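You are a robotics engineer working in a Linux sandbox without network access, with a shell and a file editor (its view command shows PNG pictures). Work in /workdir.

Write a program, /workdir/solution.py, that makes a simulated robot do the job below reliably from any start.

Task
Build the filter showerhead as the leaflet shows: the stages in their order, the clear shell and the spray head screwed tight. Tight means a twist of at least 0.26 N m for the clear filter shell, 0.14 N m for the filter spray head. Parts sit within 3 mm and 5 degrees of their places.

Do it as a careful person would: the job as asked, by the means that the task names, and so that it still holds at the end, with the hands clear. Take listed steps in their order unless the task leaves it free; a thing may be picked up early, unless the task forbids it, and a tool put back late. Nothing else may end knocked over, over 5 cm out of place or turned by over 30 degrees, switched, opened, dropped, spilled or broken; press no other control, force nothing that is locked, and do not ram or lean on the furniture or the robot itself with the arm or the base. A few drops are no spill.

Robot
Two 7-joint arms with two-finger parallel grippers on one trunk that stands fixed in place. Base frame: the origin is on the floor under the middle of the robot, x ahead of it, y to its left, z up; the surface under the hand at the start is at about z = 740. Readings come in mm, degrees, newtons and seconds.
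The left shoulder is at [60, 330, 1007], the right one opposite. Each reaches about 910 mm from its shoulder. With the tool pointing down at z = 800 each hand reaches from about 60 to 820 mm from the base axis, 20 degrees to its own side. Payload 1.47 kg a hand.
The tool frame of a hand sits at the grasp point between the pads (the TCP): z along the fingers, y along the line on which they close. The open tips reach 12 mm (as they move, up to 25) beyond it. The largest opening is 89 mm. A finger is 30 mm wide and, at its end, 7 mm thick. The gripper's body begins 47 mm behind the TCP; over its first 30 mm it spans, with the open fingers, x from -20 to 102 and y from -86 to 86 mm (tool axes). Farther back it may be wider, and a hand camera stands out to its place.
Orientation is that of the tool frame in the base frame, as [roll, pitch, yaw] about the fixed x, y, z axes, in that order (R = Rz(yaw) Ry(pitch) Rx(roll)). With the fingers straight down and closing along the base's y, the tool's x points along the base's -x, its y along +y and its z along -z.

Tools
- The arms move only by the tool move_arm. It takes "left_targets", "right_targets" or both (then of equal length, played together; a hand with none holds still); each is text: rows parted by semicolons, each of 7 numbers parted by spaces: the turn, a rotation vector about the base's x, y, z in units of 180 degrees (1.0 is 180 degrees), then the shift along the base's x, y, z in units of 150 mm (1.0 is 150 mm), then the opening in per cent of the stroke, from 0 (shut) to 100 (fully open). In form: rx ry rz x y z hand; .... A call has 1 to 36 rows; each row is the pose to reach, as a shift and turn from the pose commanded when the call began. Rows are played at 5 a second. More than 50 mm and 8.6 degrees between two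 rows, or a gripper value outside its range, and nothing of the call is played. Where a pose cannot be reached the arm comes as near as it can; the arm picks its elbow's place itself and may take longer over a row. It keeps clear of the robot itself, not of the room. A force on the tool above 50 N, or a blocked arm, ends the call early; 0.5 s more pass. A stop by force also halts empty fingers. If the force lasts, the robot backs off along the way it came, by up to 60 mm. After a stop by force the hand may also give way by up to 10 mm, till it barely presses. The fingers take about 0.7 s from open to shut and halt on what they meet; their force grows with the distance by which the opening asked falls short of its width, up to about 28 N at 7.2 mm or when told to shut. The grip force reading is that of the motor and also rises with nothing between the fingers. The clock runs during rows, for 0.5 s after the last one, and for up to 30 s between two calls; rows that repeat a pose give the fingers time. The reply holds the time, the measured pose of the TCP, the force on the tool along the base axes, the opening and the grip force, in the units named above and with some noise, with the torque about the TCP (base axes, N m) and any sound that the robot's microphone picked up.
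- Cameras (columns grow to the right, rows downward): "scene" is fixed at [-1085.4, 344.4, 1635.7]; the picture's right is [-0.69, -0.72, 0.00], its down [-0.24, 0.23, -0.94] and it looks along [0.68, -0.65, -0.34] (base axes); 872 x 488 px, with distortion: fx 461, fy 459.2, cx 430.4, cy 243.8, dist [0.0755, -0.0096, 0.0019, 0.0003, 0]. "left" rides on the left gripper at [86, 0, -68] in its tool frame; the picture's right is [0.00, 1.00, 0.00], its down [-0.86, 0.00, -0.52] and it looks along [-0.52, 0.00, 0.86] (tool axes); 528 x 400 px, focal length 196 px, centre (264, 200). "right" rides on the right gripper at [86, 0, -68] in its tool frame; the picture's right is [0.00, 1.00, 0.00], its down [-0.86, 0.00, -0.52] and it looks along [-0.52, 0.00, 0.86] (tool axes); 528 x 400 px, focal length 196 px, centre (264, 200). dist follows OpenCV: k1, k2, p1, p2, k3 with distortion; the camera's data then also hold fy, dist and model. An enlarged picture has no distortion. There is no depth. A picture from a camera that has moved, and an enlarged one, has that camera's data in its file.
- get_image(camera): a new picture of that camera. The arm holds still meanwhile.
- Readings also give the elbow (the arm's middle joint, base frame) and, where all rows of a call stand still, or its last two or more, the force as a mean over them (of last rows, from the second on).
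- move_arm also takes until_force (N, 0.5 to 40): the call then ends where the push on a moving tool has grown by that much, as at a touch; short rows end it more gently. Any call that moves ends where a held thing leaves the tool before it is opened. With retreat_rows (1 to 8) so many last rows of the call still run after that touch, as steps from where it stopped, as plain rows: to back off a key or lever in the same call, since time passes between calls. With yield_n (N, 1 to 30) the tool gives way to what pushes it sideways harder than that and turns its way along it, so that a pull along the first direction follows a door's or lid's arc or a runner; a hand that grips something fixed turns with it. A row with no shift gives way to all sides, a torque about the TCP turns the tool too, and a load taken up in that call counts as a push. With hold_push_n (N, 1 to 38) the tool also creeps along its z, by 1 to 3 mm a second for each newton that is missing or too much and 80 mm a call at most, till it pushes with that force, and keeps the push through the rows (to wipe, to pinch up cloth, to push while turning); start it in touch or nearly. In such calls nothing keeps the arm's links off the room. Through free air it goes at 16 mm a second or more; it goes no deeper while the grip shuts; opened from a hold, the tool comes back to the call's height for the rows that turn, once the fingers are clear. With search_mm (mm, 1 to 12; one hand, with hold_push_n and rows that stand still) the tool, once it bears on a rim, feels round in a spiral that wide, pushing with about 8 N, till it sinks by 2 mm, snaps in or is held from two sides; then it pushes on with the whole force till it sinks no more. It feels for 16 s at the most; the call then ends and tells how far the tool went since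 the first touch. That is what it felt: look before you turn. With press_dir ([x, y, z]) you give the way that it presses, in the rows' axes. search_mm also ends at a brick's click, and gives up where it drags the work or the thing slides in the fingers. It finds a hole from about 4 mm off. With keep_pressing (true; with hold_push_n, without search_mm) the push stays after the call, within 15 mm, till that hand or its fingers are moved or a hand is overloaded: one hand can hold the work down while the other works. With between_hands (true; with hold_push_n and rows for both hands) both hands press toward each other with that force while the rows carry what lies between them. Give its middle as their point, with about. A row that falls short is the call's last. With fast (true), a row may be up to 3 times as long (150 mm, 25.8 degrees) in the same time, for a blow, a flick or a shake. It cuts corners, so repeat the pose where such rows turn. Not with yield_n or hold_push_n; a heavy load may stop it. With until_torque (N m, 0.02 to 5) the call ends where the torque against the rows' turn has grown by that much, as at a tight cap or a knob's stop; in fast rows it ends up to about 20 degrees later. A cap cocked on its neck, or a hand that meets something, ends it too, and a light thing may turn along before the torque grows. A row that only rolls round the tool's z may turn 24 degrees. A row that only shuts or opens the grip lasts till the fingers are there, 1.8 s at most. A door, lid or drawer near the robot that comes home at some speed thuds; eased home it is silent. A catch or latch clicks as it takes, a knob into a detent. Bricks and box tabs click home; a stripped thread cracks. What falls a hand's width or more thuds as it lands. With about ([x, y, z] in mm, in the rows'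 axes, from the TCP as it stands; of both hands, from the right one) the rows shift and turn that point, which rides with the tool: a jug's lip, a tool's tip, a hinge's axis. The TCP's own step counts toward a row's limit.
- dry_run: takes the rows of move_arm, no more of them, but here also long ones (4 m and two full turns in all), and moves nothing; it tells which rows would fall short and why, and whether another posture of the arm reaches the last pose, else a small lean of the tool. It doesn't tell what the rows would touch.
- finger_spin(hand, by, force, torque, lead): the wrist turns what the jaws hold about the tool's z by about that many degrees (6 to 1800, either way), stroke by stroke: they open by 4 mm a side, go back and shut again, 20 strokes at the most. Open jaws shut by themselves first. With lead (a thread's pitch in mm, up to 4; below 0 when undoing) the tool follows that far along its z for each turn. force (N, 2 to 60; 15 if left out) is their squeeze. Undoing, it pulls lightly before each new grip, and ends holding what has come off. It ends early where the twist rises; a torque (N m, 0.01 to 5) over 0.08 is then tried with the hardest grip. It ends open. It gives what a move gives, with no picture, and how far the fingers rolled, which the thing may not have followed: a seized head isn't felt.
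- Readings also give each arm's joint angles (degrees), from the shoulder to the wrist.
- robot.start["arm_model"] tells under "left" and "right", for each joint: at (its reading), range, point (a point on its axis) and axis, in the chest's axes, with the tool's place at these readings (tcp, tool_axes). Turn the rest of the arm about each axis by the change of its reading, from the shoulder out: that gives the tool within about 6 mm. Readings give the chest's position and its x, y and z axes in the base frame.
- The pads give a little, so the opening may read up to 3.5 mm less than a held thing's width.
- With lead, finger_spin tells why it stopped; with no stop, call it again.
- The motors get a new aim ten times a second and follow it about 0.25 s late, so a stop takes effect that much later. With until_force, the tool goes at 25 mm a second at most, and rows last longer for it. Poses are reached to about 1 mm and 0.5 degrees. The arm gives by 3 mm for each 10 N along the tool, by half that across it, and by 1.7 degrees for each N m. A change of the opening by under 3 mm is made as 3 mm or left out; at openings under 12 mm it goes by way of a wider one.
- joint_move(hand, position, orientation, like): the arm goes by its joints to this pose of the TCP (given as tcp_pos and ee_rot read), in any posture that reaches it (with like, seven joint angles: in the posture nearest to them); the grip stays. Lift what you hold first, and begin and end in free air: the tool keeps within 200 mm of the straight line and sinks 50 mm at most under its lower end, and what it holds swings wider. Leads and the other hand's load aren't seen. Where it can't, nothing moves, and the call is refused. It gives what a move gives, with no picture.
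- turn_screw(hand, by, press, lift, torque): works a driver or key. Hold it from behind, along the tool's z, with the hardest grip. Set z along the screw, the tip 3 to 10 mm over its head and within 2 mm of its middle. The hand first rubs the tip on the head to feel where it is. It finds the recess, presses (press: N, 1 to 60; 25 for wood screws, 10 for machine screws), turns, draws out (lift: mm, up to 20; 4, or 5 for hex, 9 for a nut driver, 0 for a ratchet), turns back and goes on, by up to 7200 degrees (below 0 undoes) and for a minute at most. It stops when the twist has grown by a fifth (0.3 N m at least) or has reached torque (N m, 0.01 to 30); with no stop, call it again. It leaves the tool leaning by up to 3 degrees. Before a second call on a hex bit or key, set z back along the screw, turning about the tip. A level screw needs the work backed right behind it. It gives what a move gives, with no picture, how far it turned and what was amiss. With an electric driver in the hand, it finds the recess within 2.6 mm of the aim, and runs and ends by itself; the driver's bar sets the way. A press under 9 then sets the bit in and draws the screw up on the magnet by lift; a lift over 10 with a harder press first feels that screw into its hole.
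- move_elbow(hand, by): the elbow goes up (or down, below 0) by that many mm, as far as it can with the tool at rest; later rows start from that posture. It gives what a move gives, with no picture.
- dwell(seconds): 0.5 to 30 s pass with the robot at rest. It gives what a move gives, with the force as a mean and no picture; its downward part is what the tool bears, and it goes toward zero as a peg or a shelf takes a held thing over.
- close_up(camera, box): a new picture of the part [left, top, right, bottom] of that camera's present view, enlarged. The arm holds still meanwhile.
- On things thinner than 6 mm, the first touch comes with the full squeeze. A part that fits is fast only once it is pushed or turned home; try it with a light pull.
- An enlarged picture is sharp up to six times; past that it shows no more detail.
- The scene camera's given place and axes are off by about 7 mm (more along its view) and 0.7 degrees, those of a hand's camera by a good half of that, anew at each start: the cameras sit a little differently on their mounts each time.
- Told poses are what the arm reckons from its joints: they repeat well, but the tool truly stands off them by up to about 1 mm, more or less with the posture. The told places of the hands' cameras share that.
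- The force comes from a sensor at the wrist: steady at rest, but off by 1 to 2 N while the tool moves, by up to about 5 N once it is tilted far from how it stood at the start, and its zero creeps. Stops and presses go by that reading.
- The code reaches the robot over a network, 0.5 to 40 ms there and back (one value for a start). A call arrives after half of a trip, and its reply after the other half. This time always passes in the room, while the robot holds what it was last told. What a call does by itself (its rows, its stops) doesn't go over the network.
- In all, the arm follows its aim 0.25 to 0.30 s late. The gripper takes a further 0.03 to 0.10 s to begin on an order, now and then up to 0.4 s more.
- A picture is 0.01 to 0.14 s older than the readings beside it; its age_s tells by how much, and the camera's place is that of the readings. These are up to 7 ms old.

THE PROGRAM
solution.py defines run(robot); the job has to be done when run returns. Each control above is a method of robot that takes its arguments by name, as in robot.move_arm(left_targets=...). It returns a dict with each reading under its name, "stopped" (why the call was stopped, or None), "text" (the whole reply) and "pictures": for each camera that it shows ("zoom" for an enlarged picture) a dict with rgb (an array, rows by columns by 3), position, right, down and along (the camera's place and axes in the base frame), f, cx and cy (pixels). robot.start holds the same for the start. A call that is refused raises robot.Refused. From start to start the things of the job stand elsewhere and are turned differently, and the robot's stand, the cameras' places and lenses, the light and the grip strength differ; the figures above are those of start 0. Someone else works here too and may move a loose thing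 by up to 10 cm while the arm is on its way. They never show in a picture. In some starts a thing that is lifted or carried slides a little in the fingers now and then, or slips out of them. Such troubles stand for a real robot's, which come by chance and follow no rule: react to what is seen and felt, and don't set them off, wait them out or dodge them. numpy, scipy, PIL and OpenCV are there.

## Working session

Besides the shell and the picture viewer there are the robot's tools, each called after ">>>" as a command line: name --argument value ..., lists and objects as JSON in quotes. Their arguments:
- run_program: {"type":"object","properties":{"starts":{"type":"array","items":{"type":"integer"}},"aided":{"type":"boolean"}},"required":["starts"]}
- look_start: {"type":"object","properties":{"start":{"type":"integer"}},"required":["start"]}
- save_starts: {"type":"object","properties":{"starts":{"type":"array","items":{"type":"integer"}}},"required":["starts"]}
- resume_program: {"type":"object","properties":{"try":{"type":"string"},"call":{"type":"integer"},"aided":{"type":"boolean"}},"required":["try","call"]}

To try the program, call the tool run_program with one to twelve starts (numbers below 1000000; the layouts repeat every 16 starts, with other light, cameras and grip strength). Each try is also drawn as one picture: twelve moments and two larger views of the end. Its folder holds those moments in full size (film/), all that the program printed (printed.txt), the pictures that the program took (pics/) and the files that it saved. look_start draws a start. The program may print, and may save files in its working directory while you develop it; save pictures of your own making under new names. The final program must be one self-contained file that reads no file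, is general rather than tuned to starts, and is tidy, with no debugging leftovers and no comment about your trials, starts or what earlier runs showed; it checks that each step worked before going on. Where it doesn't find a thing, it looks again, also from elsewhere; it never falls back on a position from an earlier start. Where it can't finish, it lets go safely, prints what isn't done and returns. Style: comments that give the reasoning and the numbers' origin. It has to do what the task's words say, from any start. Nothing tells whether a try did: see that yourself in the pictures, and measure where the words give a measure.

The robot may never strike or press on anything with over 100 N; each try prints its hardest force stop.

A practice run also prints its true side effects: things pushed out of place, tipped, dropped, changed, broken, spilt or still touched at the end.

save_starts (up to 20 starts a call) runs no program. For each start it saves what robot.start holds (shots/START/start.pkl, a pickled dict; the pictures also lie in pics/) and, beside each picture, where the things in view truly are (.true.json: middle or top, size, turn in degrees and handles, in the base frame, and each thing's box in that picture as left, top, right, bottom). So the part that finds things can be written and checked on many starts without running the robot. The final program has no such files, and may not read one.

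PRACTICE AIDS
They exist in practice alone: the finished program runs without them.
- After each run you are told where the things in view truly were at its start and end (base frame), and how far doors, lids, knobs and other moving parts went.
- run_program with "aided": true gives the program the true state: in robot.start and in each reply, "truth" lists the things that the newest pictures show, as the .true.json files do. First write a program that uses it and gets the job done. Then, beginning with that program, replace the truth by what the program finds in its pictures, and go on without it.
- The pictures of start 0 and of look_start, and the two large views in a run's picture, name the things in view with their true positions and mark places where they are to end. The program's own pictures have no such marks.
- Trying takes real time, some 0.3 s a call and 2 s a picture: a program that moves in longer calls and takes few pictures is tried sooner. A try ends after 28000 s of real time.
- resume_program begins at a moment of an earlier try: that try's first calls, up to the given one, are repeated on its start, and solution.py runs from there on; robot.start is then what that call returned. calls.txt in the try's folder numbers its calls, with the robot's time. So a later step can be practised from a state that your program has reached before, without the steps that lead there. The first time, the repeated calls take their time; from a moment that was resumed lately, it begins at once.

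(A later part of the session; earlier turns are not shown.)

```bash
cd /workdir; ls -la dev dev/src dev/src_exp; cat dev/src/10_head.py dev/src/20_view.py
```

```text
dev:
total 16680
drwxr-xr-x 4 agent agent    4096 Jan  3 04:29 .
drwxr-xr-x 7 agent agent    4096 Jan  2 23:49 ..
-rw-r--r-- 1 agent agent   44694 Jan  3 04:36 _all.py
-rw-r--r-- 1 agent agent 1360970 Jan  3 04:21 a.png
-rw-r--r-- 1 agent agent 3314721 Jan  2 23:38 b.png
-rw-r--r-- 1 agent agent     798 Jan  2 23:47 cams.py
-rw-r--r-- 1 agent agent     117 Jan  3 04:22 exp.sh
-rw-r--r-- 1 agent agent    2231 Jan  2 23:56 exp1.py
-rw-r--r-- 1 agent agent     406 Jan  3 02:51 exp10.py
-rw-r--r-- 1 agent agent    2071 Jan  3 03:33 exp11.py
-rw-r--r-- 1 agent agent    1143 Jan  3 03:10 exp12.py
-rw-r--r-- 1 agent agent     358 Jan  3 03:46 exp13.py
-rw-r--r-- 1 agent agent    1146 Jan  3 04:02 exp14.py
-rw-r--r-- 1 agent agent     987 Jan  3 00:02 exp2.py
-rw-r--r-- 1 agent agent     579 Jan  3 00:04 exp3.py
-rw-r--r-- 1 agent agent     260 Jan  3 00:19 exp4.py
-rw-r--r-- 1 agent agent    1229 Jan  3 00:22 exp5.py
-rw-r--r-- 1 agent agent     254 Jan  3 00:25 exp6.py
-rw-r--r-- 1 agent agent    1005 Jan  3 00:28 exp7.py
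-rw-r--r-- 1 agent agent    1294 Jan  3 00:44 exp8.py
-rw-r--r-- 1 agent agent    1558 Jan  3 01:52 exp9.py
-rw-r--r-- 1 agent agent    1728 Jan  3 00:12 expc.py
-rw-r--r-- 1 agent agent    4379 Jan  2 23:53 fit0.py
-rw-r--r-- 1 agent agent    5717 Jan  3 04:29 frames.pkl
-rw-r--r-- 1 agent agent    2755 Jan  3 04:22 lib.py
-rw-r--r-- 1 agent agent    2865 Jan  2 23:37 lib0.py
-rw-r--r-- 1 agent agent 4120193 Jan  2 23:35 m_left.png
-rw-r--r-- 1 agent agent 4159168 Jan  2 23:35 m_right.png
-rw-r--r-- 1 agent agent 3899700 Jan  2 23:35 m_scene.png
-rw-r--r-- 1 agent agent     851 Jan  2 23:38 mo.py
-rw-r--r-- 1 agent agent    1220 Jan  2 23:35 mont.py
-rw-r--r-- 1 agent agent    2821 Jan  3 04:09 mounts.pkl
drwxr-xr-x 2 agent agent    4096 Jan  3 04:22 src
drwxr-xr-x 2 agent agent    4096 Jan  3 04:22 src_exp
-rw-r--r-- 1 agent agent     646 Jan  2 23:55 t1.py
-rw-r--r-- 1 agent agent    1497 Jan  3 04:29 t10.py
-rw-r--r-- 1 agent agent    2742 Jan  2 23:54 t2.py
-rw-r--r-- 1 agent agent    2487 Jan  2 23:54 t3.py
-rw-r--r-- 1 agent agent     627 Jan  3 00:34 t4.py
-rw-r--r-- 1 agent agent     355 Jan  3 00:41 t5.py
-rw-r--r-- 1 agent agent     694 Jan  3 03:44 t6.py
-rw-r--r-- 1 agent agent     933 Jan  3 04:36 t7.py
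-rw-r--r-- 1 agent agent    1113 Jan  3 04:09 t8.py
-rw-r--r-- 1 agent agent     986 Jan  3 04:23 t9.py
-rw-r--r-- 1 agent agent    1333 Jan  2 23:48 util.py

dev/src:
total 64
drwxr-xr-x 2 agent agent  4096 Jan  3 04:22 .
drwxr-xr-x 4 agent agent  4096 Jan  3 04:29 ..
-rw-r--r-- 1 agent agent  3603 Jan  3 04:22 10_head.py
-rw-r--r-- 1 agent agent 16864 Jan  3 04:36 20_view.py
-rw-r--r-- 1 agent agent 10936 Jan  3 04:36 30_arm.py
-rw-r--r-- 1 agent agent  3711 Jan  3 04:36 35_parts.py
-rw-r--r-- 1 agent agent  9613 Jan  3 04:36 40_table.py
-rw-r--r-- 1 agent agent  1964 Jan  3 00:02 90_dev.py

dev/src_exp:
total 44
drwxr-xr-x 2 agent agent  4096 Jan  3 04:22 .
drwxr-xr-x 4 agent agent  4096 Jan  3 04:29 ..
-rw-r--r-- 1 agent agent  2170 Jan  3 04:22 10_head.py
-rw-r--r-- 1 agent agent 12762 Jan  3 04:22 20_view.py
-rw-r--r-- 1 agent agent  9288 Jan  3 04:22 30_arm.py
-rw-r--r-- 1 agent agent  1964 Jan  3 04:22 90_dev.py
import itertools

import cv2
import numpy as np
from scipy.ndimage import gaussian_filter1d
from scipy.optimize import least_squares
from scipy.spatial.transform import Rotation

AHEAD, LEFT, UP = np.eye(3)


class Failure(Exception):
    """A step can't be completed."""


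# ------------------------------------------------------------------ geometry

def norm(v):
    return np.linalg.norm(v, axis=-1)


def unit(v):
    return v / np.maximum(norm(v), 1e-12)[..., None]


def level(degrees):
    """The level unit vector at this angle from the base's x."""
    t = np.radians(degrees)
    return np.stack([np.cos(t), np.sin(t), 0 * t], -1)


def bearing(v):
    return np.degrees(np.arctan2(v[1], v[0]))


def wrap(angle, period=360.0):
    return (angle + period / 2) % period - period / 2


def turn(vector):
    """The matrix of a rotation vector in degrees."""
    return Rotation.from_rotvec(vector, degrees=True).as_matrix()


def turn_of(matrix):
    return Rotation.from_matrix(matrix).as_rotvec(degrees=True)


def angle(a, b):
    return np.degrees(np.arctan2(norm(np.cross(a, b)), a @ b))


def swing(a, b):
    """The smallest rotation that takes direction a to direction b."""
    return turn(unit(np.cross(a, b)) * angle(a, b))


def tool(heading, lean=0.0):
    """The tool's axes with the fingers down and the camera looking along heading.
    A positive lean swings the fingers forward, which lowers the camera."""
    return turn(UP * heading) @ turn([0, -lean, 0]) @ np.diag([-1.0, 1.0, -1.0])


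def grid(span, step, u=AHEAD, v=LEFT):
    """Shifts up to span along the directions u and v."""
    k = np.arange(-int(span / step), int(span / step) + 1) * step
    return (k[:, None, None] * u + k[None, :, None] * v).reshape(-1, 3)


def box_distance(points, boxes):
    """The least distance from any point to each box (lowest and highest corner); negative inside."""
    beyond = np.maximum(boxes[:, None, 0] - points, points - boxes[:, None, 1])
    return (norm(np.maximum(beyond, 0)) + np.minimum(beyond.max(-1), 0)).min(1, initial=np.inf)


class Pose:
    """Where a round part is: the middle of its lower end, and its axis."""

    def __init__(self, foot, axis=UP, quality=0.0):
        self.foot, self.axis, self.quality = np.array(foot, float), unit(np.array(axis, float)), quality

    def at(self, height):
        return self.foot + self.axis * height

    def shifted(self, by):
        return Pose(self.foot + by, self.axis, self.quality)

    def turned(self, rotation, about):
        return Pose(about + turn(rotation) @ (self.foot - about), turn(rotation) @ self.axis, self.quality)

    def __repr__(self):  #DEV
        return f"{np.round(self.foot, 1)} ax{np.round(self.axis, 3)} q{self.quality:.2f}"  #DEV


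class Frame:
    """A place and axes: those of a hand's tool, of the board or of the leaflet."""

    def __init__(self, origin, axes):
        self.origin, self.axes = np.array(origin, float), axes

    def shifted(self, by):
        return Frame(self.origin + by, self.axes)

    def turned(self, rotation, about):
        return Frame(about + turn(rotation) @ (self.origin - about), turn(rotation) @ self.axes)

    def world(self, thing):
        """Points or a pose, from this frame to the base frame."""
        if isinstance(thing, Pose):
            return Pose(self.world(thing.foot), self.axes @ thing.axis, thing.quality)
        return self.origin + thing @ self.axes.T

    def local(self, thing):
        """Points or a pose, from the base frame to this one."""
        return Frame(-self.origin @ self.axes, self.axes.T).world(thing)


# -------------------------------------------------------------------- shapes

class Shape:
    """A turned part. profile: (radius, height) corners, anticlockwise round its half section.
    creases: corners that show as a line even where they aren't on the silhouette.
    blind: corners (with the side that follows each) that don't show reliably."""

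    def __init__(self, profile, creases=(), blind=()):
        self.profile, self.creases, self.blind = np.array(profile, float), creases, blind
        self.radius, self.height = self.profile.max(0)
        section = np.zeros((1300, 320), np.uint8)  # 0.1 mm cells, from 2 mm under the foot
        cv2.fillPoly(section, [np.round(self.profile * 10 + [0, 20]).astype(np.int32)], 1)
        self.section = cv2.erode(section, np.ones((3, 3)))
        self.clouds = {}

    def cloud(self, pose, step=3.0):
        """Points on the surface, at most step apart."""
        if step not in self.clouds:
            rings = np.concatenate([np.linspace(a, b, int(norm(b - a) / step) + 1, endpoint=False)
                                    for a, b in zip(self.profile, np.roll(self.profile, -1, 0))])
            self.clouds[step] = np.concatenate([
                level(np.linspace(0, 360, int(2 * np.pi * r / step) + 1, endpoint=False)) * r + UP * z
                for r, z in rings if r > 0])
        return Frame(pose.foot, swing(UP, pose.axis)).world(self.clouds[step])

    def hides(self, pose, points, eye):
        """Which of the points lie behind this part's material, seen from eye."""
        steps = np.r_[np.arange(0.5, 10, 0.5), np.arange(10, 150, 2.5)]
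        q = points[:, None] + unit(eye - points)[:, None] * steps[:, None] - pose.foot
        z = q @ pose.axis
        r = np.sqrt(np.maximum((q * q).sum(-1) - z * z, 0))
        return self.section[np.clip(z * 10 + 20.5, 0, 1299).astype(int),
                            np.minimum(r * 10 + 0.5, 319).astype(int)].any(1)

    def outline(self, pose, eye, step=1.2):
        """Points and tangents of the edges seen from eye."""
        eye_z = (eye - pose.foot) @ pose.axis
        toward = eye - pose.at(eye_z)
        sides = np.roll(self.profile, -1, 0) - self.profile
        normals = unit(sides[:, ::-1] * [1, -1])
        # A side faces the eye at the azimuth t where a cos t + b > 0.
        a = normals[:, 0] * norm(toward)
        b = normals[:, 1] * (eye_z - self.profile[:, 1]) - normals[:, 0] * self.profile[:, 0]
        rows = []  # radius, height, azimuth, then the tangent: outward, around, along
        for i, (r, z) in enumerate(self.profile):
            if i in self.blind:
                continue
            t = np.linspace(0, 2 * np.pi, int(2 * np.pi * r / step), endpoint=False)
            before, after = (a[j] * np.cos(t) + b[j] > 0 for j in (i - 1, i))
            convex = sides[i - 1, 0] * sides[i, 1] > sides[i - 1, 1] * sides[i, 0]
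            shows = ((before != after) & convex) | (before & after & (i in self.creases))
            rows += [(r, z, azimuth, 0, 1, 0) for azimuth in t[shows]]
            if abs(b[i]) < abs(a[i]):
                count = int(norm(sides[i]) / step)
                rows += [(*(self.profile[i] + sides[i] * (k + 0.5) / count), way * np.arccos(-b[i] / a[i]),
                          sides[i, 0], 0, sides[i, 1]) for way in (1, -1) for k in range(count)]
        r, z, t, outward, around, along = np.array(rows).T[..., None]
        radial = np.cos(t) * unit(toward) + np.sin(t) * np.cross(pose.axis, unit(toward))
        points = pose.foot + radial * r + pose.axis * z
        tangents = unit(radial * outward + np.cross(pose.axis, radial) * around + pose.axis * along)
        seen = ~self.hides(pose, points, eye)
        return points[seen], tangents[seen]


# The kit's dimensions, measured on the parts in calibrated close-ups.
BASE = Shape([(0, 0), (13, 0), (13, 16), (26, 16), (29, 19.5), (29, 30), (24.9, 30), (24.9, 43.2), (24, 44),
              (6, 44), (6, 119), (4, 122), (0, 122)], creases=(11,), blind=(1, 2))
SEAL = Shape([(25.8, 0), (28, 0), (28.9, 1), (29, 3), (28.3, 4), (25.3, 4.2)], creases=(5,))
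SCREEN = Shape([(7.4, 0), (21.8, 0), (22.35, 0.5), (22.35, 3.4), (21.8, 4), (7.4, 4), (6.4, 2)], creases=(5,), blind=(0, 6))
STAGE = Shape([(7.8, 0), (21.7, 0), (22.5, 1), (22.5, 13), (21.7, 14), (7.8, 14), (6.4, 12.2), (6.4, 1.8)],
              creases=(5, 6))
SHELL = Shape([(0, 0), (26, 0), (29.5, 0), (29.5, 16), (27, 20), (27, 88), (23.5, 94.5), (10.4, 97), (10.4, 111),
               (0, 111)])
RESTRICTOR = Shape([(0, 0), (6, 0), (6.75, 1), (6.8, 17), (6, 18), (0, 18)])
HEAD = Shape([(0, 0), (15, 0), (15, 23), (10, 27), (10, 30), (14, 39), (28.8, 53), (29, 62.8), (27, 64.8), (25.5, 65),
              (0, 65)], creases=(9,))

# What has a colour of its own on the parts whose chrome mirrors the board.
BASE_BOSS = Shape([(0, 38), (24.9, 38), (24.9, 44), (0, 44)])
HEAD_FACE = Shape([(0, 64), (25.5, 64), (25.5, 65), (0, 65)])

SOCKET_FLATS = 27.6  # across the flats of the hexagonal socket in the board's block


# ------------------------------------------------------------------ pictures

def disc(radius):
    return cv2.getStructuringElement(cv2.MORPH_ELLIPSE, (2 * int(radius) + 1,) * 2)


def tint(colours):
    """Logarithms of red over green, of blue over green and of the brightness. Light and camera
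    only add to these, so they drop out of the difference between two things in one picture."""
    logs = np.log(colours + 8)
    return np.stack([logs[..., 0] - logs[..., 1], logs[..., 2] - logs[..., 1], logs.mean(-1)], -1)


class View:
    """A picture of a hand's camera, with the camera's place corrected by the calibration."""

    def __init__(self, picture, arm):
        self.rgb = picture["rgb"].astype(np.float32)
        self.focal, self.middle = picture["f"], np.array([picture["cx"], picture["cy"]])
        self.told = Frame(picture["position"] - arm.offset,
                          np.array([picture["right"], picture["down"], picture["along"]]).T)
        self.hand, self.opening = arm.hand, arm.opening
        self.remount(arm.mount_error)

    def remount(self, error):
        """error: the camera's shift and turn on its mount, in its own axes."""
        self.eye, self.axes = self.told.world(error[:3]), self.told.axes @ turn(error[3:])

    def project(self, points):
        q = (points - self.eye) @ self.axes
        return self.middle + self.focal * q[..., :2] / np.maximum(q[..., 2:], 1)

    def grain(self, point):
        """The millimetres that one pixel covers at the point."""
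        return (point - self.eye) @ self.axes[:, 2] / self.focal

    def pixels(self, places):
        """Interpolated colours; places has two or more leading dimensions' worth of (column, row)."""
        q = (places - 0.5).astype(np.float32).reshape(-1, places.shape[-2], 2)
        colours = cv2.remap(self.rgb, q, None, cv2.INTER_LINEAR, borderMode=cv2.BORDER_REPLICATE)
        return colours.reshape(*places.shape[:-1], 3)

    def colours(self, points):
        return self.pixels(self.project(points))

    def on_level(self, place, height):
        """The point at this height that shows at a place in the picture."""
        ray = self.axes @ np.r_[(place - self.middle) / self.focal, 1]
        return self.eye + ray * (height - self.eye[2]) / min(ray[2], -0.05)

    def covers(self, points):
        places = self.project(points)
        return ((places > 4) & (places < np.array(self.rgb.shape[1::-1]) - 4)).all(-1)

    def silhouette(self, shape, pose):
        """1 in the pixels that the part would fill, 0 in the others."""
        points = shape.cloud(pose, 1.5)
        columns, rows = self.project(points[self.covers(points)]).astype(int).T
        mask = np.zeros(self.rgb.shape[:2], np.uint8)
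        mask[rows, columns] = 1
        return cv2.morphologyEx(mask, cv2.MORPH_CLOSE, disc(1 + 1.5 / self.grain(pose.foot)))

    def shows(self, points):
        """Which points are inside the picture and not behind the camera's own hand."""
        return self.covers(points) & ~behind_hand(self.hand, self.opening, self.eye, points)

    def contrast(self, points, across):
        """0 to 1: how clearly the colour changes between points - across and points + across.
        Dividing by the root of the brightness evens out the sensor's grain."""
        a, b = self.colours(points + across), self.colours(points - across)
        step = norm(a - b) / np.sqrt((a + b).mean(-1) / 2 + 10)
        return step / (step + 1.5)

    def edges(self, points, tangents, reach):
        """Seeks the edge within reach (mm) of each point of an outline. Returns the directions
        across the outline, how far along them the edge lies, and a weight for its clearness."""
        across = unit(np.cross(tangents, points - self.eye))
        places = self.project(points)
        along = unit(self.project(points + tangents * 0.01) - places)
        normal = along[:, ::-1] * [-1, 1]
        scale = ((self.project(points + across * 0.01) - places) * normal).sum(1) * 100
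        width = int(np.ceil(reach * np.median(abs(scale)))) + 3
        k = np.arange(-width, width + 1)
        line = places[:, None] + normal[:, None] * k[:, None]
        colours = sum(self.pixels(line + along[:, None] * j) for j in range(-2, 3)) / 5
        slope = norm(gaussian_filter1d(colours, 1.0, axis=1, order=1))
        clear = slope / np.sqrt(gaussian_filter1d(colours.mean(2), 3, axis=1) + 10)
        peak = np.pad((slope[:, 1:-1] >= slope[:, :-2]) & (slope[:, 1:-1] > slope[:, 2:]), ((0, 0), (1, 1)))
        merit = peak * clear / (clear + 0.5) * np.exp(-(k / scale[:, None] / reach) ** 2)
        i, j = np.arange(len(points)), np.clip(merit.argmax(1), 1, 2 * width - 1)
        a, b, c = slope[i, j - 1], slope[i, j], slope[i, j + 1]
        found = merit.max(1) > 0
        offsets = found * (k[j] + 0.5 * (a - c) / np.minimum(a - 2 * b + c, -1e-6)) / scale
        return across, offsets, found * clear[i, j] ** 2 / (clear[i, j] ** 2 + 0.25 ** 2)


def search(shape, view, poses, shifts, blur=0.8, keep=None):
    """Each pose at that of the shifts where its outline shows most clearly, the clearest first."""
    found = []
    for pose in poses:
        points, tangents = shape.outline(pose, view.eye, shape.radius / 10)
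        used = view.shows(points) & (keep(points) if keep else True)
        if used.sum() > 10:
            across = unit(np.cross(tangents, points - view.eye))[used] * blur
            places = points[used] + shifts[:, None]
            # Speckles differ in all directions, an edge only across itself.
            merit = (view.contrast(places, across) - 0.5 * view.contrast(places, tangents[used] * blur)).mean(1)
            found.append(Pose(pose.foot + shifts[merit.argmax()], pose.axis, merit.max()))
    return sorted(found, key=lambda pose: -pose.quality)


def fit(shape, view, pose, slack, tilt, keep=None):
    """Moves the pose till the part's outline lies on the picture's edges. slack (mm along the
    base's axes) and tilt (degrees) say how far off the given pose may be; keep picks the points
    of the outline to use. The result's quality is the share of the outline that lies on an edge."""
    start, middle, grain = pose, shape.height / 2, view.grain(pose.foot)
    stiffness = 1 / np.r_[slack, [tilt] * 3]
    for reach in np.maximum([2.0, 1.4, 1.0, 0.7, 0.5, 0.5], 2.5 * grain):
        points, tangents = shape.outline(pose, view.eye, min(1.2, shape.radius / 12))
        used = view.shows(points) & (keep(points) if keep else True)
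        if used.sum() < 20:
            return Pose(pose.foot, pose.axis)
        across, offsets, weights = view.edges(points[used], tangents[used], reach)
        slopes = np.c_[across, np.radians(np.cross(points[used] - pose.at(middle), across))]
        moved = np.r_[pose.at(middle) - start.at(middle), turn_of(swing(start.axis, pose.axis))]
        change = np.zeros(6)
        for _ in range(5):  # Cauchy weights: edges of shadows and neighbours lose their pull
            w = weights / (1 + ((offsets - slopes @ change) / (reach / 4)) ** 2) / 0.6 ** 2
            change = np.linalg.solve(slopes.T * w @ slopes + np.diag(stiffness ** 2),
                                     slopes.T * w @ offsets - stiffness ** 2 * moved)
        axis = turn(change[3:]) @ pose.axis
        on_edge = abs(offsets - slopes @ change) < max(0.25, 0.8 * grain)
        pose = Pose(pose.at(middle) + change[:3] - axis * middle, axis, (weights * on_edge).mean())
    return pose


def find_frame(views, outline, guess, span, swivel, steps):
    """Where a big thing stands, within span (mm) and swivel (degrees) of the guess; None if it doesn't
    show. outline: points of its edge in its own frame, the directions to the edge's lighter side,
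    and the colour channel in which that side is lighter. steps: those of the search, coarse to fine."""
    points, normals, channel = outline
    for step in steps:
        shifts, best = grid(span, step), None
        turns = int(np.ceil(np.radians(swivel) * norm(points).max() / step))
        for yaw in np.linspace(-swivel, swivel, 2 * turns + 1):
            frame, rise, seen = guess.turned(UP * yaw, guess.origin), [], []
            for view in views:
                light, dark = (frame.world(points + normals * way * max(step, 2)) + shifts[:, None] for way in (1, -1))
                seen.append(view.covers(light))
                rise.append(np.log((view.colours(light) + 8) / (view.colours(dark) + 8))[..., channel])
            rise, seen = np.hstack(rise), np.hstack(seen)
            merit = (np.tanh(2 * rise) * seen).sum(1)
            i = merit.argmax()
            if best is None or merit[i] > best[0]:
                best = merit[i], frame.shifted(shifts[i]), rise[i][seen[i]]
        guess, span, swivel = best[1], 1.6 * step, 2 * swivel / turns
    print('   frame', guess.origin, round(bearing(guess.axes[:, 0]), 2), len(best[2]), (best[2] > 0.15).mean().round(2))  #DEV
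    return guess if (best[2] > 0.15).sum() > 0.55 * max(len(best[2]), len(points)) else None


def rectangle(middle, u, v, half_u, half_v):
    """Points along a rectangle's sides, short of the corners, and their outward normals."""
    t = np.linspace(-0.9, 0.9, 16)[:, None]
    sides = [(way * a * half_a + t * b * half_b, way * a + 0 * t) for way in (1, -1)
             for a, b, half_a, half_b in ((u, v, half_u, half_v), (v, u, half_v, half_u))]
    points, normals = (np.concatenate(column) for column in zip(*sides))
    return middle + points, normals


def hexagon(yaw, flats, count=10):
    """Points along a level hexagon's sides (a corner lies at yaw), and their outward normals."""
    normals = np.repeat(level(yaw + 30 + 60 * np.arange(6)), count, 0)
    along = np.tile(np.linspace(-0.23, 0.23, count) * flats, 6)[:, None]
    return normals * flats / 2 + np.cross(UP, normals) * along, normals


def find_socket(view, guess, yaw, span):
    """The middle of the empty socket's rim, sought within span of guess; None where it doesn't show.
    Its size in the picture tells how far away it is."""
    points, normals = hexagon(yaw, SOCKET_FLATS, 6)
    places = guess + grid(span, 0.6)
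    outside, inside = (np.log(view.colours(places[:, None] + points + normals * way).mean(2) + 10)
                       for way in (0.9, -0.9))
    middle, flats = places[np.clip(outside - inside, -0.2, 0.2).mean(1).argmax()], SOCKET_FLATS
    for reach in np.maximum([1.2, 0.8, 0.5], 2 * view.grain(middle)):
        points, normals = hexagon(yaw, flats)
        across, offsets, weights = view.edges(middle + points, np.cross(UP, normals), reach)
        slopes = np.c_[across[:, :2], np.radians(np.cross(points, across)[:, 2]), (across * normals).sum(1) / 2]
        change = np.zeros(4)
        for _ in range(5):
            w = weights / (1 + ((offsets - slopes @ change) / (reach / 5)) ** 2)
            change = np.linalg.solve(slopes.T * w @ slopes + 1e-3 * np.eye(4), slopes.T * w @ offsets)
        middle, yaw, flats = middle + [*change[:2], 0], yaw + change[2], flats + change[3]
    on_edge = (abs(offsets - slopes @ change) < reach / 3) & (weights > 0.3) & view.shows(middle + points)
    return view.eye + (middle - view.eye) * SOCKET_FLATS / flats if on_edge.mean() > 0.7 else None


def flat_bearing(view, base):
    """Where a flat of the base's hexagonal foot faces. The flange hides the foot,
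    but the six rows of holes in the tube stand over its flats."""
    azimuths = bearing(view.eye - base.foot) + np.arange(-48, 48, 0.5)
    points = base.at(np.arange(50, 108, 0.25)[:, None])[:, None] + level(azimuths) * 6
    brightness = tint(view.colours(points))[view.covers(points).all(1), :, 2]
    holes = np.maximum(gaussian_filter1d(brightness, 10, axis=0) - brightness, 0).mean(0)
    return azimuths[30:-30][gaussian_filter1d(holes, 14)[30:-30].argmax()]
```

```bash
cd /workdir; cat dev/src/30_arm.py dev/src/35_parts.py
```

```text
# ----------------------------------------------------------------- the robot

STROKE = 88.8
# A hand's camera in its tool frame; the axes are right, down and along.
CAMERA = Frame([86.5, 0.5, -67.0], np.array([[0, 1, 0], [-0.8565, 0, -0.5162], [-0.5162, 0, 0.8565]]).T)
FRONT_BOXES = 7  # so many of hand_boxes lie in front of the camera


def tip(opening):
    """How far the fingertips reach beyond the TCP: they swing on links of 55 mm,
    from 12 mm when open to 25 mm at most."""
    return np.sqrt(55 ** 2 - (opening / 2 - 8.9) ** 2) - 30


def hand_boxes(opening):
    """The hand as boxes (lowest and highest corner) in the tool frame."""
    y, z = opening / 2, tip(opening)
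    finger = [((-16, y, z - 42), (16, y + 7, z)),  # pad
              ((-8, y + 7, z - 42), (8, y + 13, z - 8)),  # its backing
              ((-15, y + 2, z - 66), (15, y + 24, z - 42))]  # knuckle
    finger += [((a[0], -b[1], a[2]), (b[0], -a[1], b[2])) for a, b in finger]
    return np.array(finger + [((-21, -54, -80), (21, 54, -47)),  # palm
                              ((-8, -y - 44, -95), (8, y + 44, -47)),  # outer links
                              ((-61, -59, -150), (41, 59, -76)),  # body
                              ((67, -25, -108), (108, 25, -56)),  # camera
                              ((30, -12, -138), (93, 12, -88)),  # its strut
                              ((-55, -55, -340), (55, 55, -150))], float)  # wrist


def behind_hand(hand, opening, eye, points):
    """Which points the hand hides from its own camera at eye."""
    eye, rays = hand.local(eye), (points - eye) @ hand.axes + 1e-9
    hidden = np.zeros(points.shape[:-1], bool)
    for box in hand_boxes(opening)[:FRONT_BOXES]:
        low, high = (box[0] - eye) / rays, (box[1] - eye) / rays
        enter, leave = np.minimum(low, high).max(-1), np.maximum(low, high).min(-1)
        hidden |= (enter < leave) & (enter < 1) & (leave > 0)
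    return hidden


def viewpoint(point, axes, distance, right=0.0, down=0.0):
    """The hand with these axes whose camera sees the point at this distance,
    so many degrees right of and under the picture's middle."""
    ray = unit(np.r_[np.tan(np.radians([right, down])), 1])
    return Frame(point - axes @ CAMERA.world(ray * distance), axes)


class Arm:
    """One arm with its gripper and camera."""

    def __init__(self, robot, side):
        self.robot, self.side, self.sign = robot, side, 1 if side == "left" else -1
        self.model = {name: np.array(value) for name, value in robot.start["arm_model"][side].items()}
        self.chest = np.array(robot.start["chest position"])
        self.lens = robot.start["pictures"][side]
        self.mount_error = np.zeros(6)
        self.offset = np.zeros(3)  # of this arm's told places from the frame that both arms share
        self.gap = STROKE  # the opening asked for
        self.read(robot.start)

    def read(self, reply):
        position, self.force, self.torque, self.joints, self.opening = (
            np.array(reply[f"{self.side}_{name}"], float)
            for name in ("tcp_pos", "wrist_force", "wrist_torque", "joint angles", "opening"))
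        self.hand = Frame(position - self.offset,
                          Rotation.from_euler("xyz", reply[self.side + "_ee_rot"], degrees=True).as_matrix())
        self.stopped = reply.get("stopped")
        trace(self, reply)  #DEV

    # -- kinematics

    def forward(self, joints):
        """The hand at these joint angles, and each joint's point and axis."""
        rotation, shift, points, axes = np.eye(3), self.chest, [], []
        turns = turn(self.model["axis"] * (joints - self.model["at"])[:, None])
        for point, axis, own in zip(self.model["point"], self.model["axis"], turns):
            points.append(rotation @ point + shift)
            axes.append(rotation @ axis)
            rotation, shift = rotation @ own, points[-1] - rotation @ own @ point
        hand = Frame(rotation @ self.model["tcp"] + shift, rotation @ self.model["tool_axes"].T)
        return hand, np.array(points), np.array(axes)

    def winding(self, hand):
        """The hand's heading, counted toward the arm's own side from -30 to 330 degrees:
        that is the last joint's range, so a hand must never turn through -30."""
        return (self.sign * (bearing(hand.axes[:, 1]) - 90) + 30) % 360 - 30

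    def posture(self, hand):
        """Joint angles with the elbow up that put the hand there; None where it is out of
        reach, the arm nearly straight or a joint near its end."""
        azimuth = -self.sign * bearing(hand.world(-UP * 250) - self.chest - self.model["point"][0])
        joints = np.array([azimuth, 0, 0, 115, 0, 65, azimuth - 180 + self.winding(hand)])
        freedom = np.array([1, 1, 0.3, 1, 1, 1, 1])
        for _ in range(20):
            now, points, pivots = self.forward(joints)
            error = np.r_[(hand.origin - now.origin) / 5, turn_of(hand.axes @ now.axes.T)]  # 5 mm count as a degree
            if norm(error) < 0.2:
                spare = np.minimum(joints - self.model["range"][:, 0], self.model["range"][:, 1] - joints)
                return joints if (spare > [10, 10, 10, 6, 10, 10, 15]).all() and joints[3] > 30 else None
            slopes = np.r_[np.radians(np.cross(pivots, now.origin - points)).T / 5, pivots.T] * freedom
            change = freedom * (slopes.T @ np.linalg.solve(slopes @ slopes.T + 0.002 * np.eye(6), error))
            joints = joints + change * min(1, 25 / abs(change).max())
        return None

    def strain(self, *hands):
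        """A cost for how near these poses bring the arm to its limits; infinite beyond them."""
        worst = 0.0
        for hand in hands:
            joints = self.posture(hand)
            if joints is None or not -15 <= self.winding(hand) <= 305:
                return np.inf
            spare = np.minimum(joints - self.model["range"][:, 0], self.model["range"][:, 1] - joints)
            worst = max(worst, 25 - spare.min(), 50 - joints[3], 20 - abs(joints[5]))
        return worst

    def way(self, start, goal, step=40.0):
        """Poses along the straight way, the hand turning the way that its wrist allows."""
        twist = self.sign * (self.winding(goal) - self.winding(start))
        tip_over, by = turn_of(turn(-UP * twist) @ goal.axes @ start.axes.T), goal.origin - start.origin
        count = int(np.ceil(max(norm(by) / step, norm(UP * twist + tip_over) / 8, 1)))
        return [Frame(start.origin + by * s, turn(UP * twist * s) @ turn(tip_over * s) @ start.axes)
                for s in np.arange(1, count + 1) / count]

    # -- motion

    def play(self, rows, **options):
        """rows: (turn, shift) from the commanded pose. Tells whether the options ended the call."""
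        opening = min(100, self.gap / STROKE * 100)
        text = "; ".join(" ".join(f"{v:.5f}" for v in (*np.divide(rotation, 180), *np.divide(shift, 150), opening))
                         for rotation, shift in rows)
        self.read(self.robot.move_arm(**{self.side + "_targets": text}, **options))
        if self.stopped and not options:
            raise Failure("the arm was stopped on its way: " + self.stopped)
        return bool(self.stopped)

    def shift(self, by, step=40.0, rest=0, **options):
        """A straight move from the commanded pose, step mm a row, then rest rows standing still."""
        count = int(np.clip(np.ceil(norm(by) / step), 1, 36 - rest))
        shares = [(k + 1) / count for k in range(count)] + [1] * rest
        return self.play([(0 * UP, by * share) for share in shares], **options)

    def move(self, goal, step=40.0):
        """Straight through free air to a pose."""
        way = self.way(self.hand, goal, step)
        while way:  # 20 rows stay under the half turn that a rotation vector can tell
            rows = [(turn_of(hand.axes @ self.hand.axes.T), hand.origin - self.hand.origin) for hand in way[:20]]
            self.play(rows + rows[-1:])
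            aim = way[:20][-1]
            if norm(aim.origin - self.hand.origin) > 8 or norm(turn_of(aim.axes @ self.hand.axes.T)) > 3:
                raise Failure("the arm didn't reach its aim")
            way = self.way(self.hand, goal, step) if len(way) > 20 else []

    def settle(self, goal, within=0.4):
        """Moves exactly. A joint sticks till it is about 0.1 degrees off its aim, which leaves the
        tool up to a millimetre off; so the aim is nudged about until the reading is right."""
        self.move(goal, step=20)
        for attempt in range(6):
            off, twist = goal.origin - self.hand.origin, turn_of(goal.axes @ self.hand.axes.T)
            twist = twist * (norm(twist) > 0.4)
            if norm(off * [1, 1, 0.4]) < within + 0.04 * attempt and not twist.any():
                break
            nudge = off * (0.5 if norm(off) < 1.5 else 1)
            self.play([(twist, nudge + UP * lift) for lift in (3, 1.5, 0, 0)])

    def lower(self, height, force, step=5.0):
        """Straight down to this height of the TCP, or to a touch. Returns how far short it ended."""
        self.shift(UP * (height - self.hand.origin[2]), step, rest=1, until_force=force)
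        return self.hand.origin[2] - height

    def grip(self, gap):
        self.gap = gap
        self.shift(0 * UP, rest=1)

    def unwind(self):
        """Gives the arm its elbow-up posture again where rows have let it drift."""
        posture = self.posture(self.hand)
        if posture is not None and abs(posture - self.joints).max() > 20:
            try:
                self.read(self.robot.joint_move(
                    hand=self.side, position=self.hand.origin.tolist(), like=posture.tolist(),
                    orientation=Rotation.from_matrix(self.hand.axes).as_euler("xyz", degrees=True).tolist()))
            except self.robot.Refused:
                pass  # the present posture will do for most poses, and move() notices where it doesn't

    # -- the camera

    def look(self, point=None, radius=0.0):
        """A picture; given a point, an enlarged one of the ball with this radius round it."""
        if point is None:
            return View(self.robot.get_image(camera=self.side)["pictures"][self.side], self)
        q = CAMERA.local(self.hand.local(point)) - self.mount_error[:3]
        size = np.array(self.lens["rgb"].shape[1::-1])
        middle = np.array([self.lens["cx"], self.lens["cy"]]) + self.lens["f"] * q[:2] / q[2]
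        share = np.clip(2 * radius * self.lens["f"] * norm(q) / q[2] ** 2 / size[1], 1 / 6, 1)
        corner = np.clip(middle - size * share / 2, 0, size * (1 - share))
        box = np.round(np.r_[corner, corner + size * share]).astype(int).tolist()
        return View(self.robot.close_up(camera=self.side, box=box)["pictures"]["zoom"], self)

    def look_at(self, shape, pose, spare=14.0):
        return self.look(pose.at(shape.height / 2), max(shape.radius, shape.height / 2) + spare)


# ----------------------------------------------------------------- the parts

def hold(lean, point, height):
    """A way to hold a part, as its pose in the tool frame: it is upright while the hand leans so,
    and its axis passes through the point at this height over its foot."""
    axis = UP @ tool(0, lean)
    return Pose(np.array(point) - axis * height, axis)


def by_tips(width, lowest, leans):
    """Holds in which the pads reach down to this height over the part's foot. The more the
    hand leans, the nearer to the pads' low corner the part sits, so that they still overlap it."""
    return [hold(lean, (x, 0, tip(width)), lowest + (16 - abs(x)) * np.sin(np.radians(abs(lean))))
            for lean, x in zip(leans, np.clip(np.array(leans) / 2.2, -15, 15))]


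def by_wall(depth, lean):
    """Holds of the soft seal, which would fold in a grip across it. The pads' corners pinch its wall
    (26.8 mm from its axis) and reach depth below its middle; a whole edge would pull it straight."""
    t = np.radians(-lean)
    return [hold(lean, (depth / np.sin(t) / 2 - 16, side, tip(4) - depth / np.cos(t) / 2), 2) for side in (26.8, -26.8)]


class Part:
    """A part of the kit.
    width: what the opening reads while it is held.
    hue, brightness: its colour (see HUES), and the range of tint()'s third number less the board's.
    speckle: the range of its pattern's strength (see looks_like).
    coloured: the piece of it that has this colour.
    sure: the quality from which a fit counts; chrome shows only half of its outline.
    tilts: the angles from upright at which its axis can rest; it is laid out with the first.
    seat: the height of its foot over the base's foot, once it is in its place.
    thread: its pitch, its turns, and the twist to tighten it with."""
    hue, brightness, speckle, sure, tilts, thread = "grey", (-0.3, 9), (0, 9), 0.5, (0,), None

    def __init__(self, name, shape, width, holds, **traits):
        self.name, self.shape, self.coloured, self.width, self.holds = name, shape, shape, width, holds
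        vars(self).update(traits)


LEANS = (0, -15, 15, -30, 30)
STAGES = {"cotton": dict(speckle=(0, 0.18)), "copper": dict(hue="orange", brightness=(-9, 9)),
          "carbon": dict(brightness=(-9, 0.15)), "mineral": dict(hue="blue", brightness=(-9, 9))}


def kit(stages):
    """The parts in the leaflet's order, given that of the four stages."""
    def screen(name, seat):
        return Part(name, SCREEN, 44.7, by_tips(44.7, -3, LEANS) + by_tips(44.7, 0.7, [0]), seat=seat, speckle=(0.18, 9))

    shell_holds = ([hold(lean, 0 * UP, 80) for lean in LEANS]
                   + [hold(lean, UP * 5, 60) for lean in (-80, -70, 40, 50, 60)])
    return [
        Part("base", BASE, 12, [hold(lean, 0 * UP, 90) for lean in LEANS], seat=0, speckle=(0, 0.08), coloured=BASE_BOSS),
        Part("seal", SEAL, 4, by_wall(5.5, -48) + by_wall(5.5, -35), seat=30, hue="red", brightness=(-9, 9)),
        screen("lower screen", 44),
        *(Part(name + " stage", STAGE, 44, by_tips(44, 3, LEANS), seat=48 + 14 * k, **STAGES[name])
          for k, name in enumerate(stages)),
        screen("upper screen", 104),
        # The twists are nearly twice those asked for, which covers the sensor's drift and the thread's own drag.
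        Part("shell", SHELL, 54, shell_holds, seat=34, speckle=(0, 0.08), tilts=(91, 0), thread=(3.0, 3, 0.48)),
        Part("restrictor", RESTRICTOR, 13.4, by_tips(13.4, 9.5, LEANS + (-45, 45)), seat=138, hue="green", brightness=(-9, 9)),
        Part("spray head", HEAD, 57.6, [hold(lean, UP * 6, 58) for lean in LEANS], seat=136, speckle=(0.07, 0.3),
             coloured=HEAD_FACE, sure=0.32, thread=(1.8, 4, 0.26))]
```

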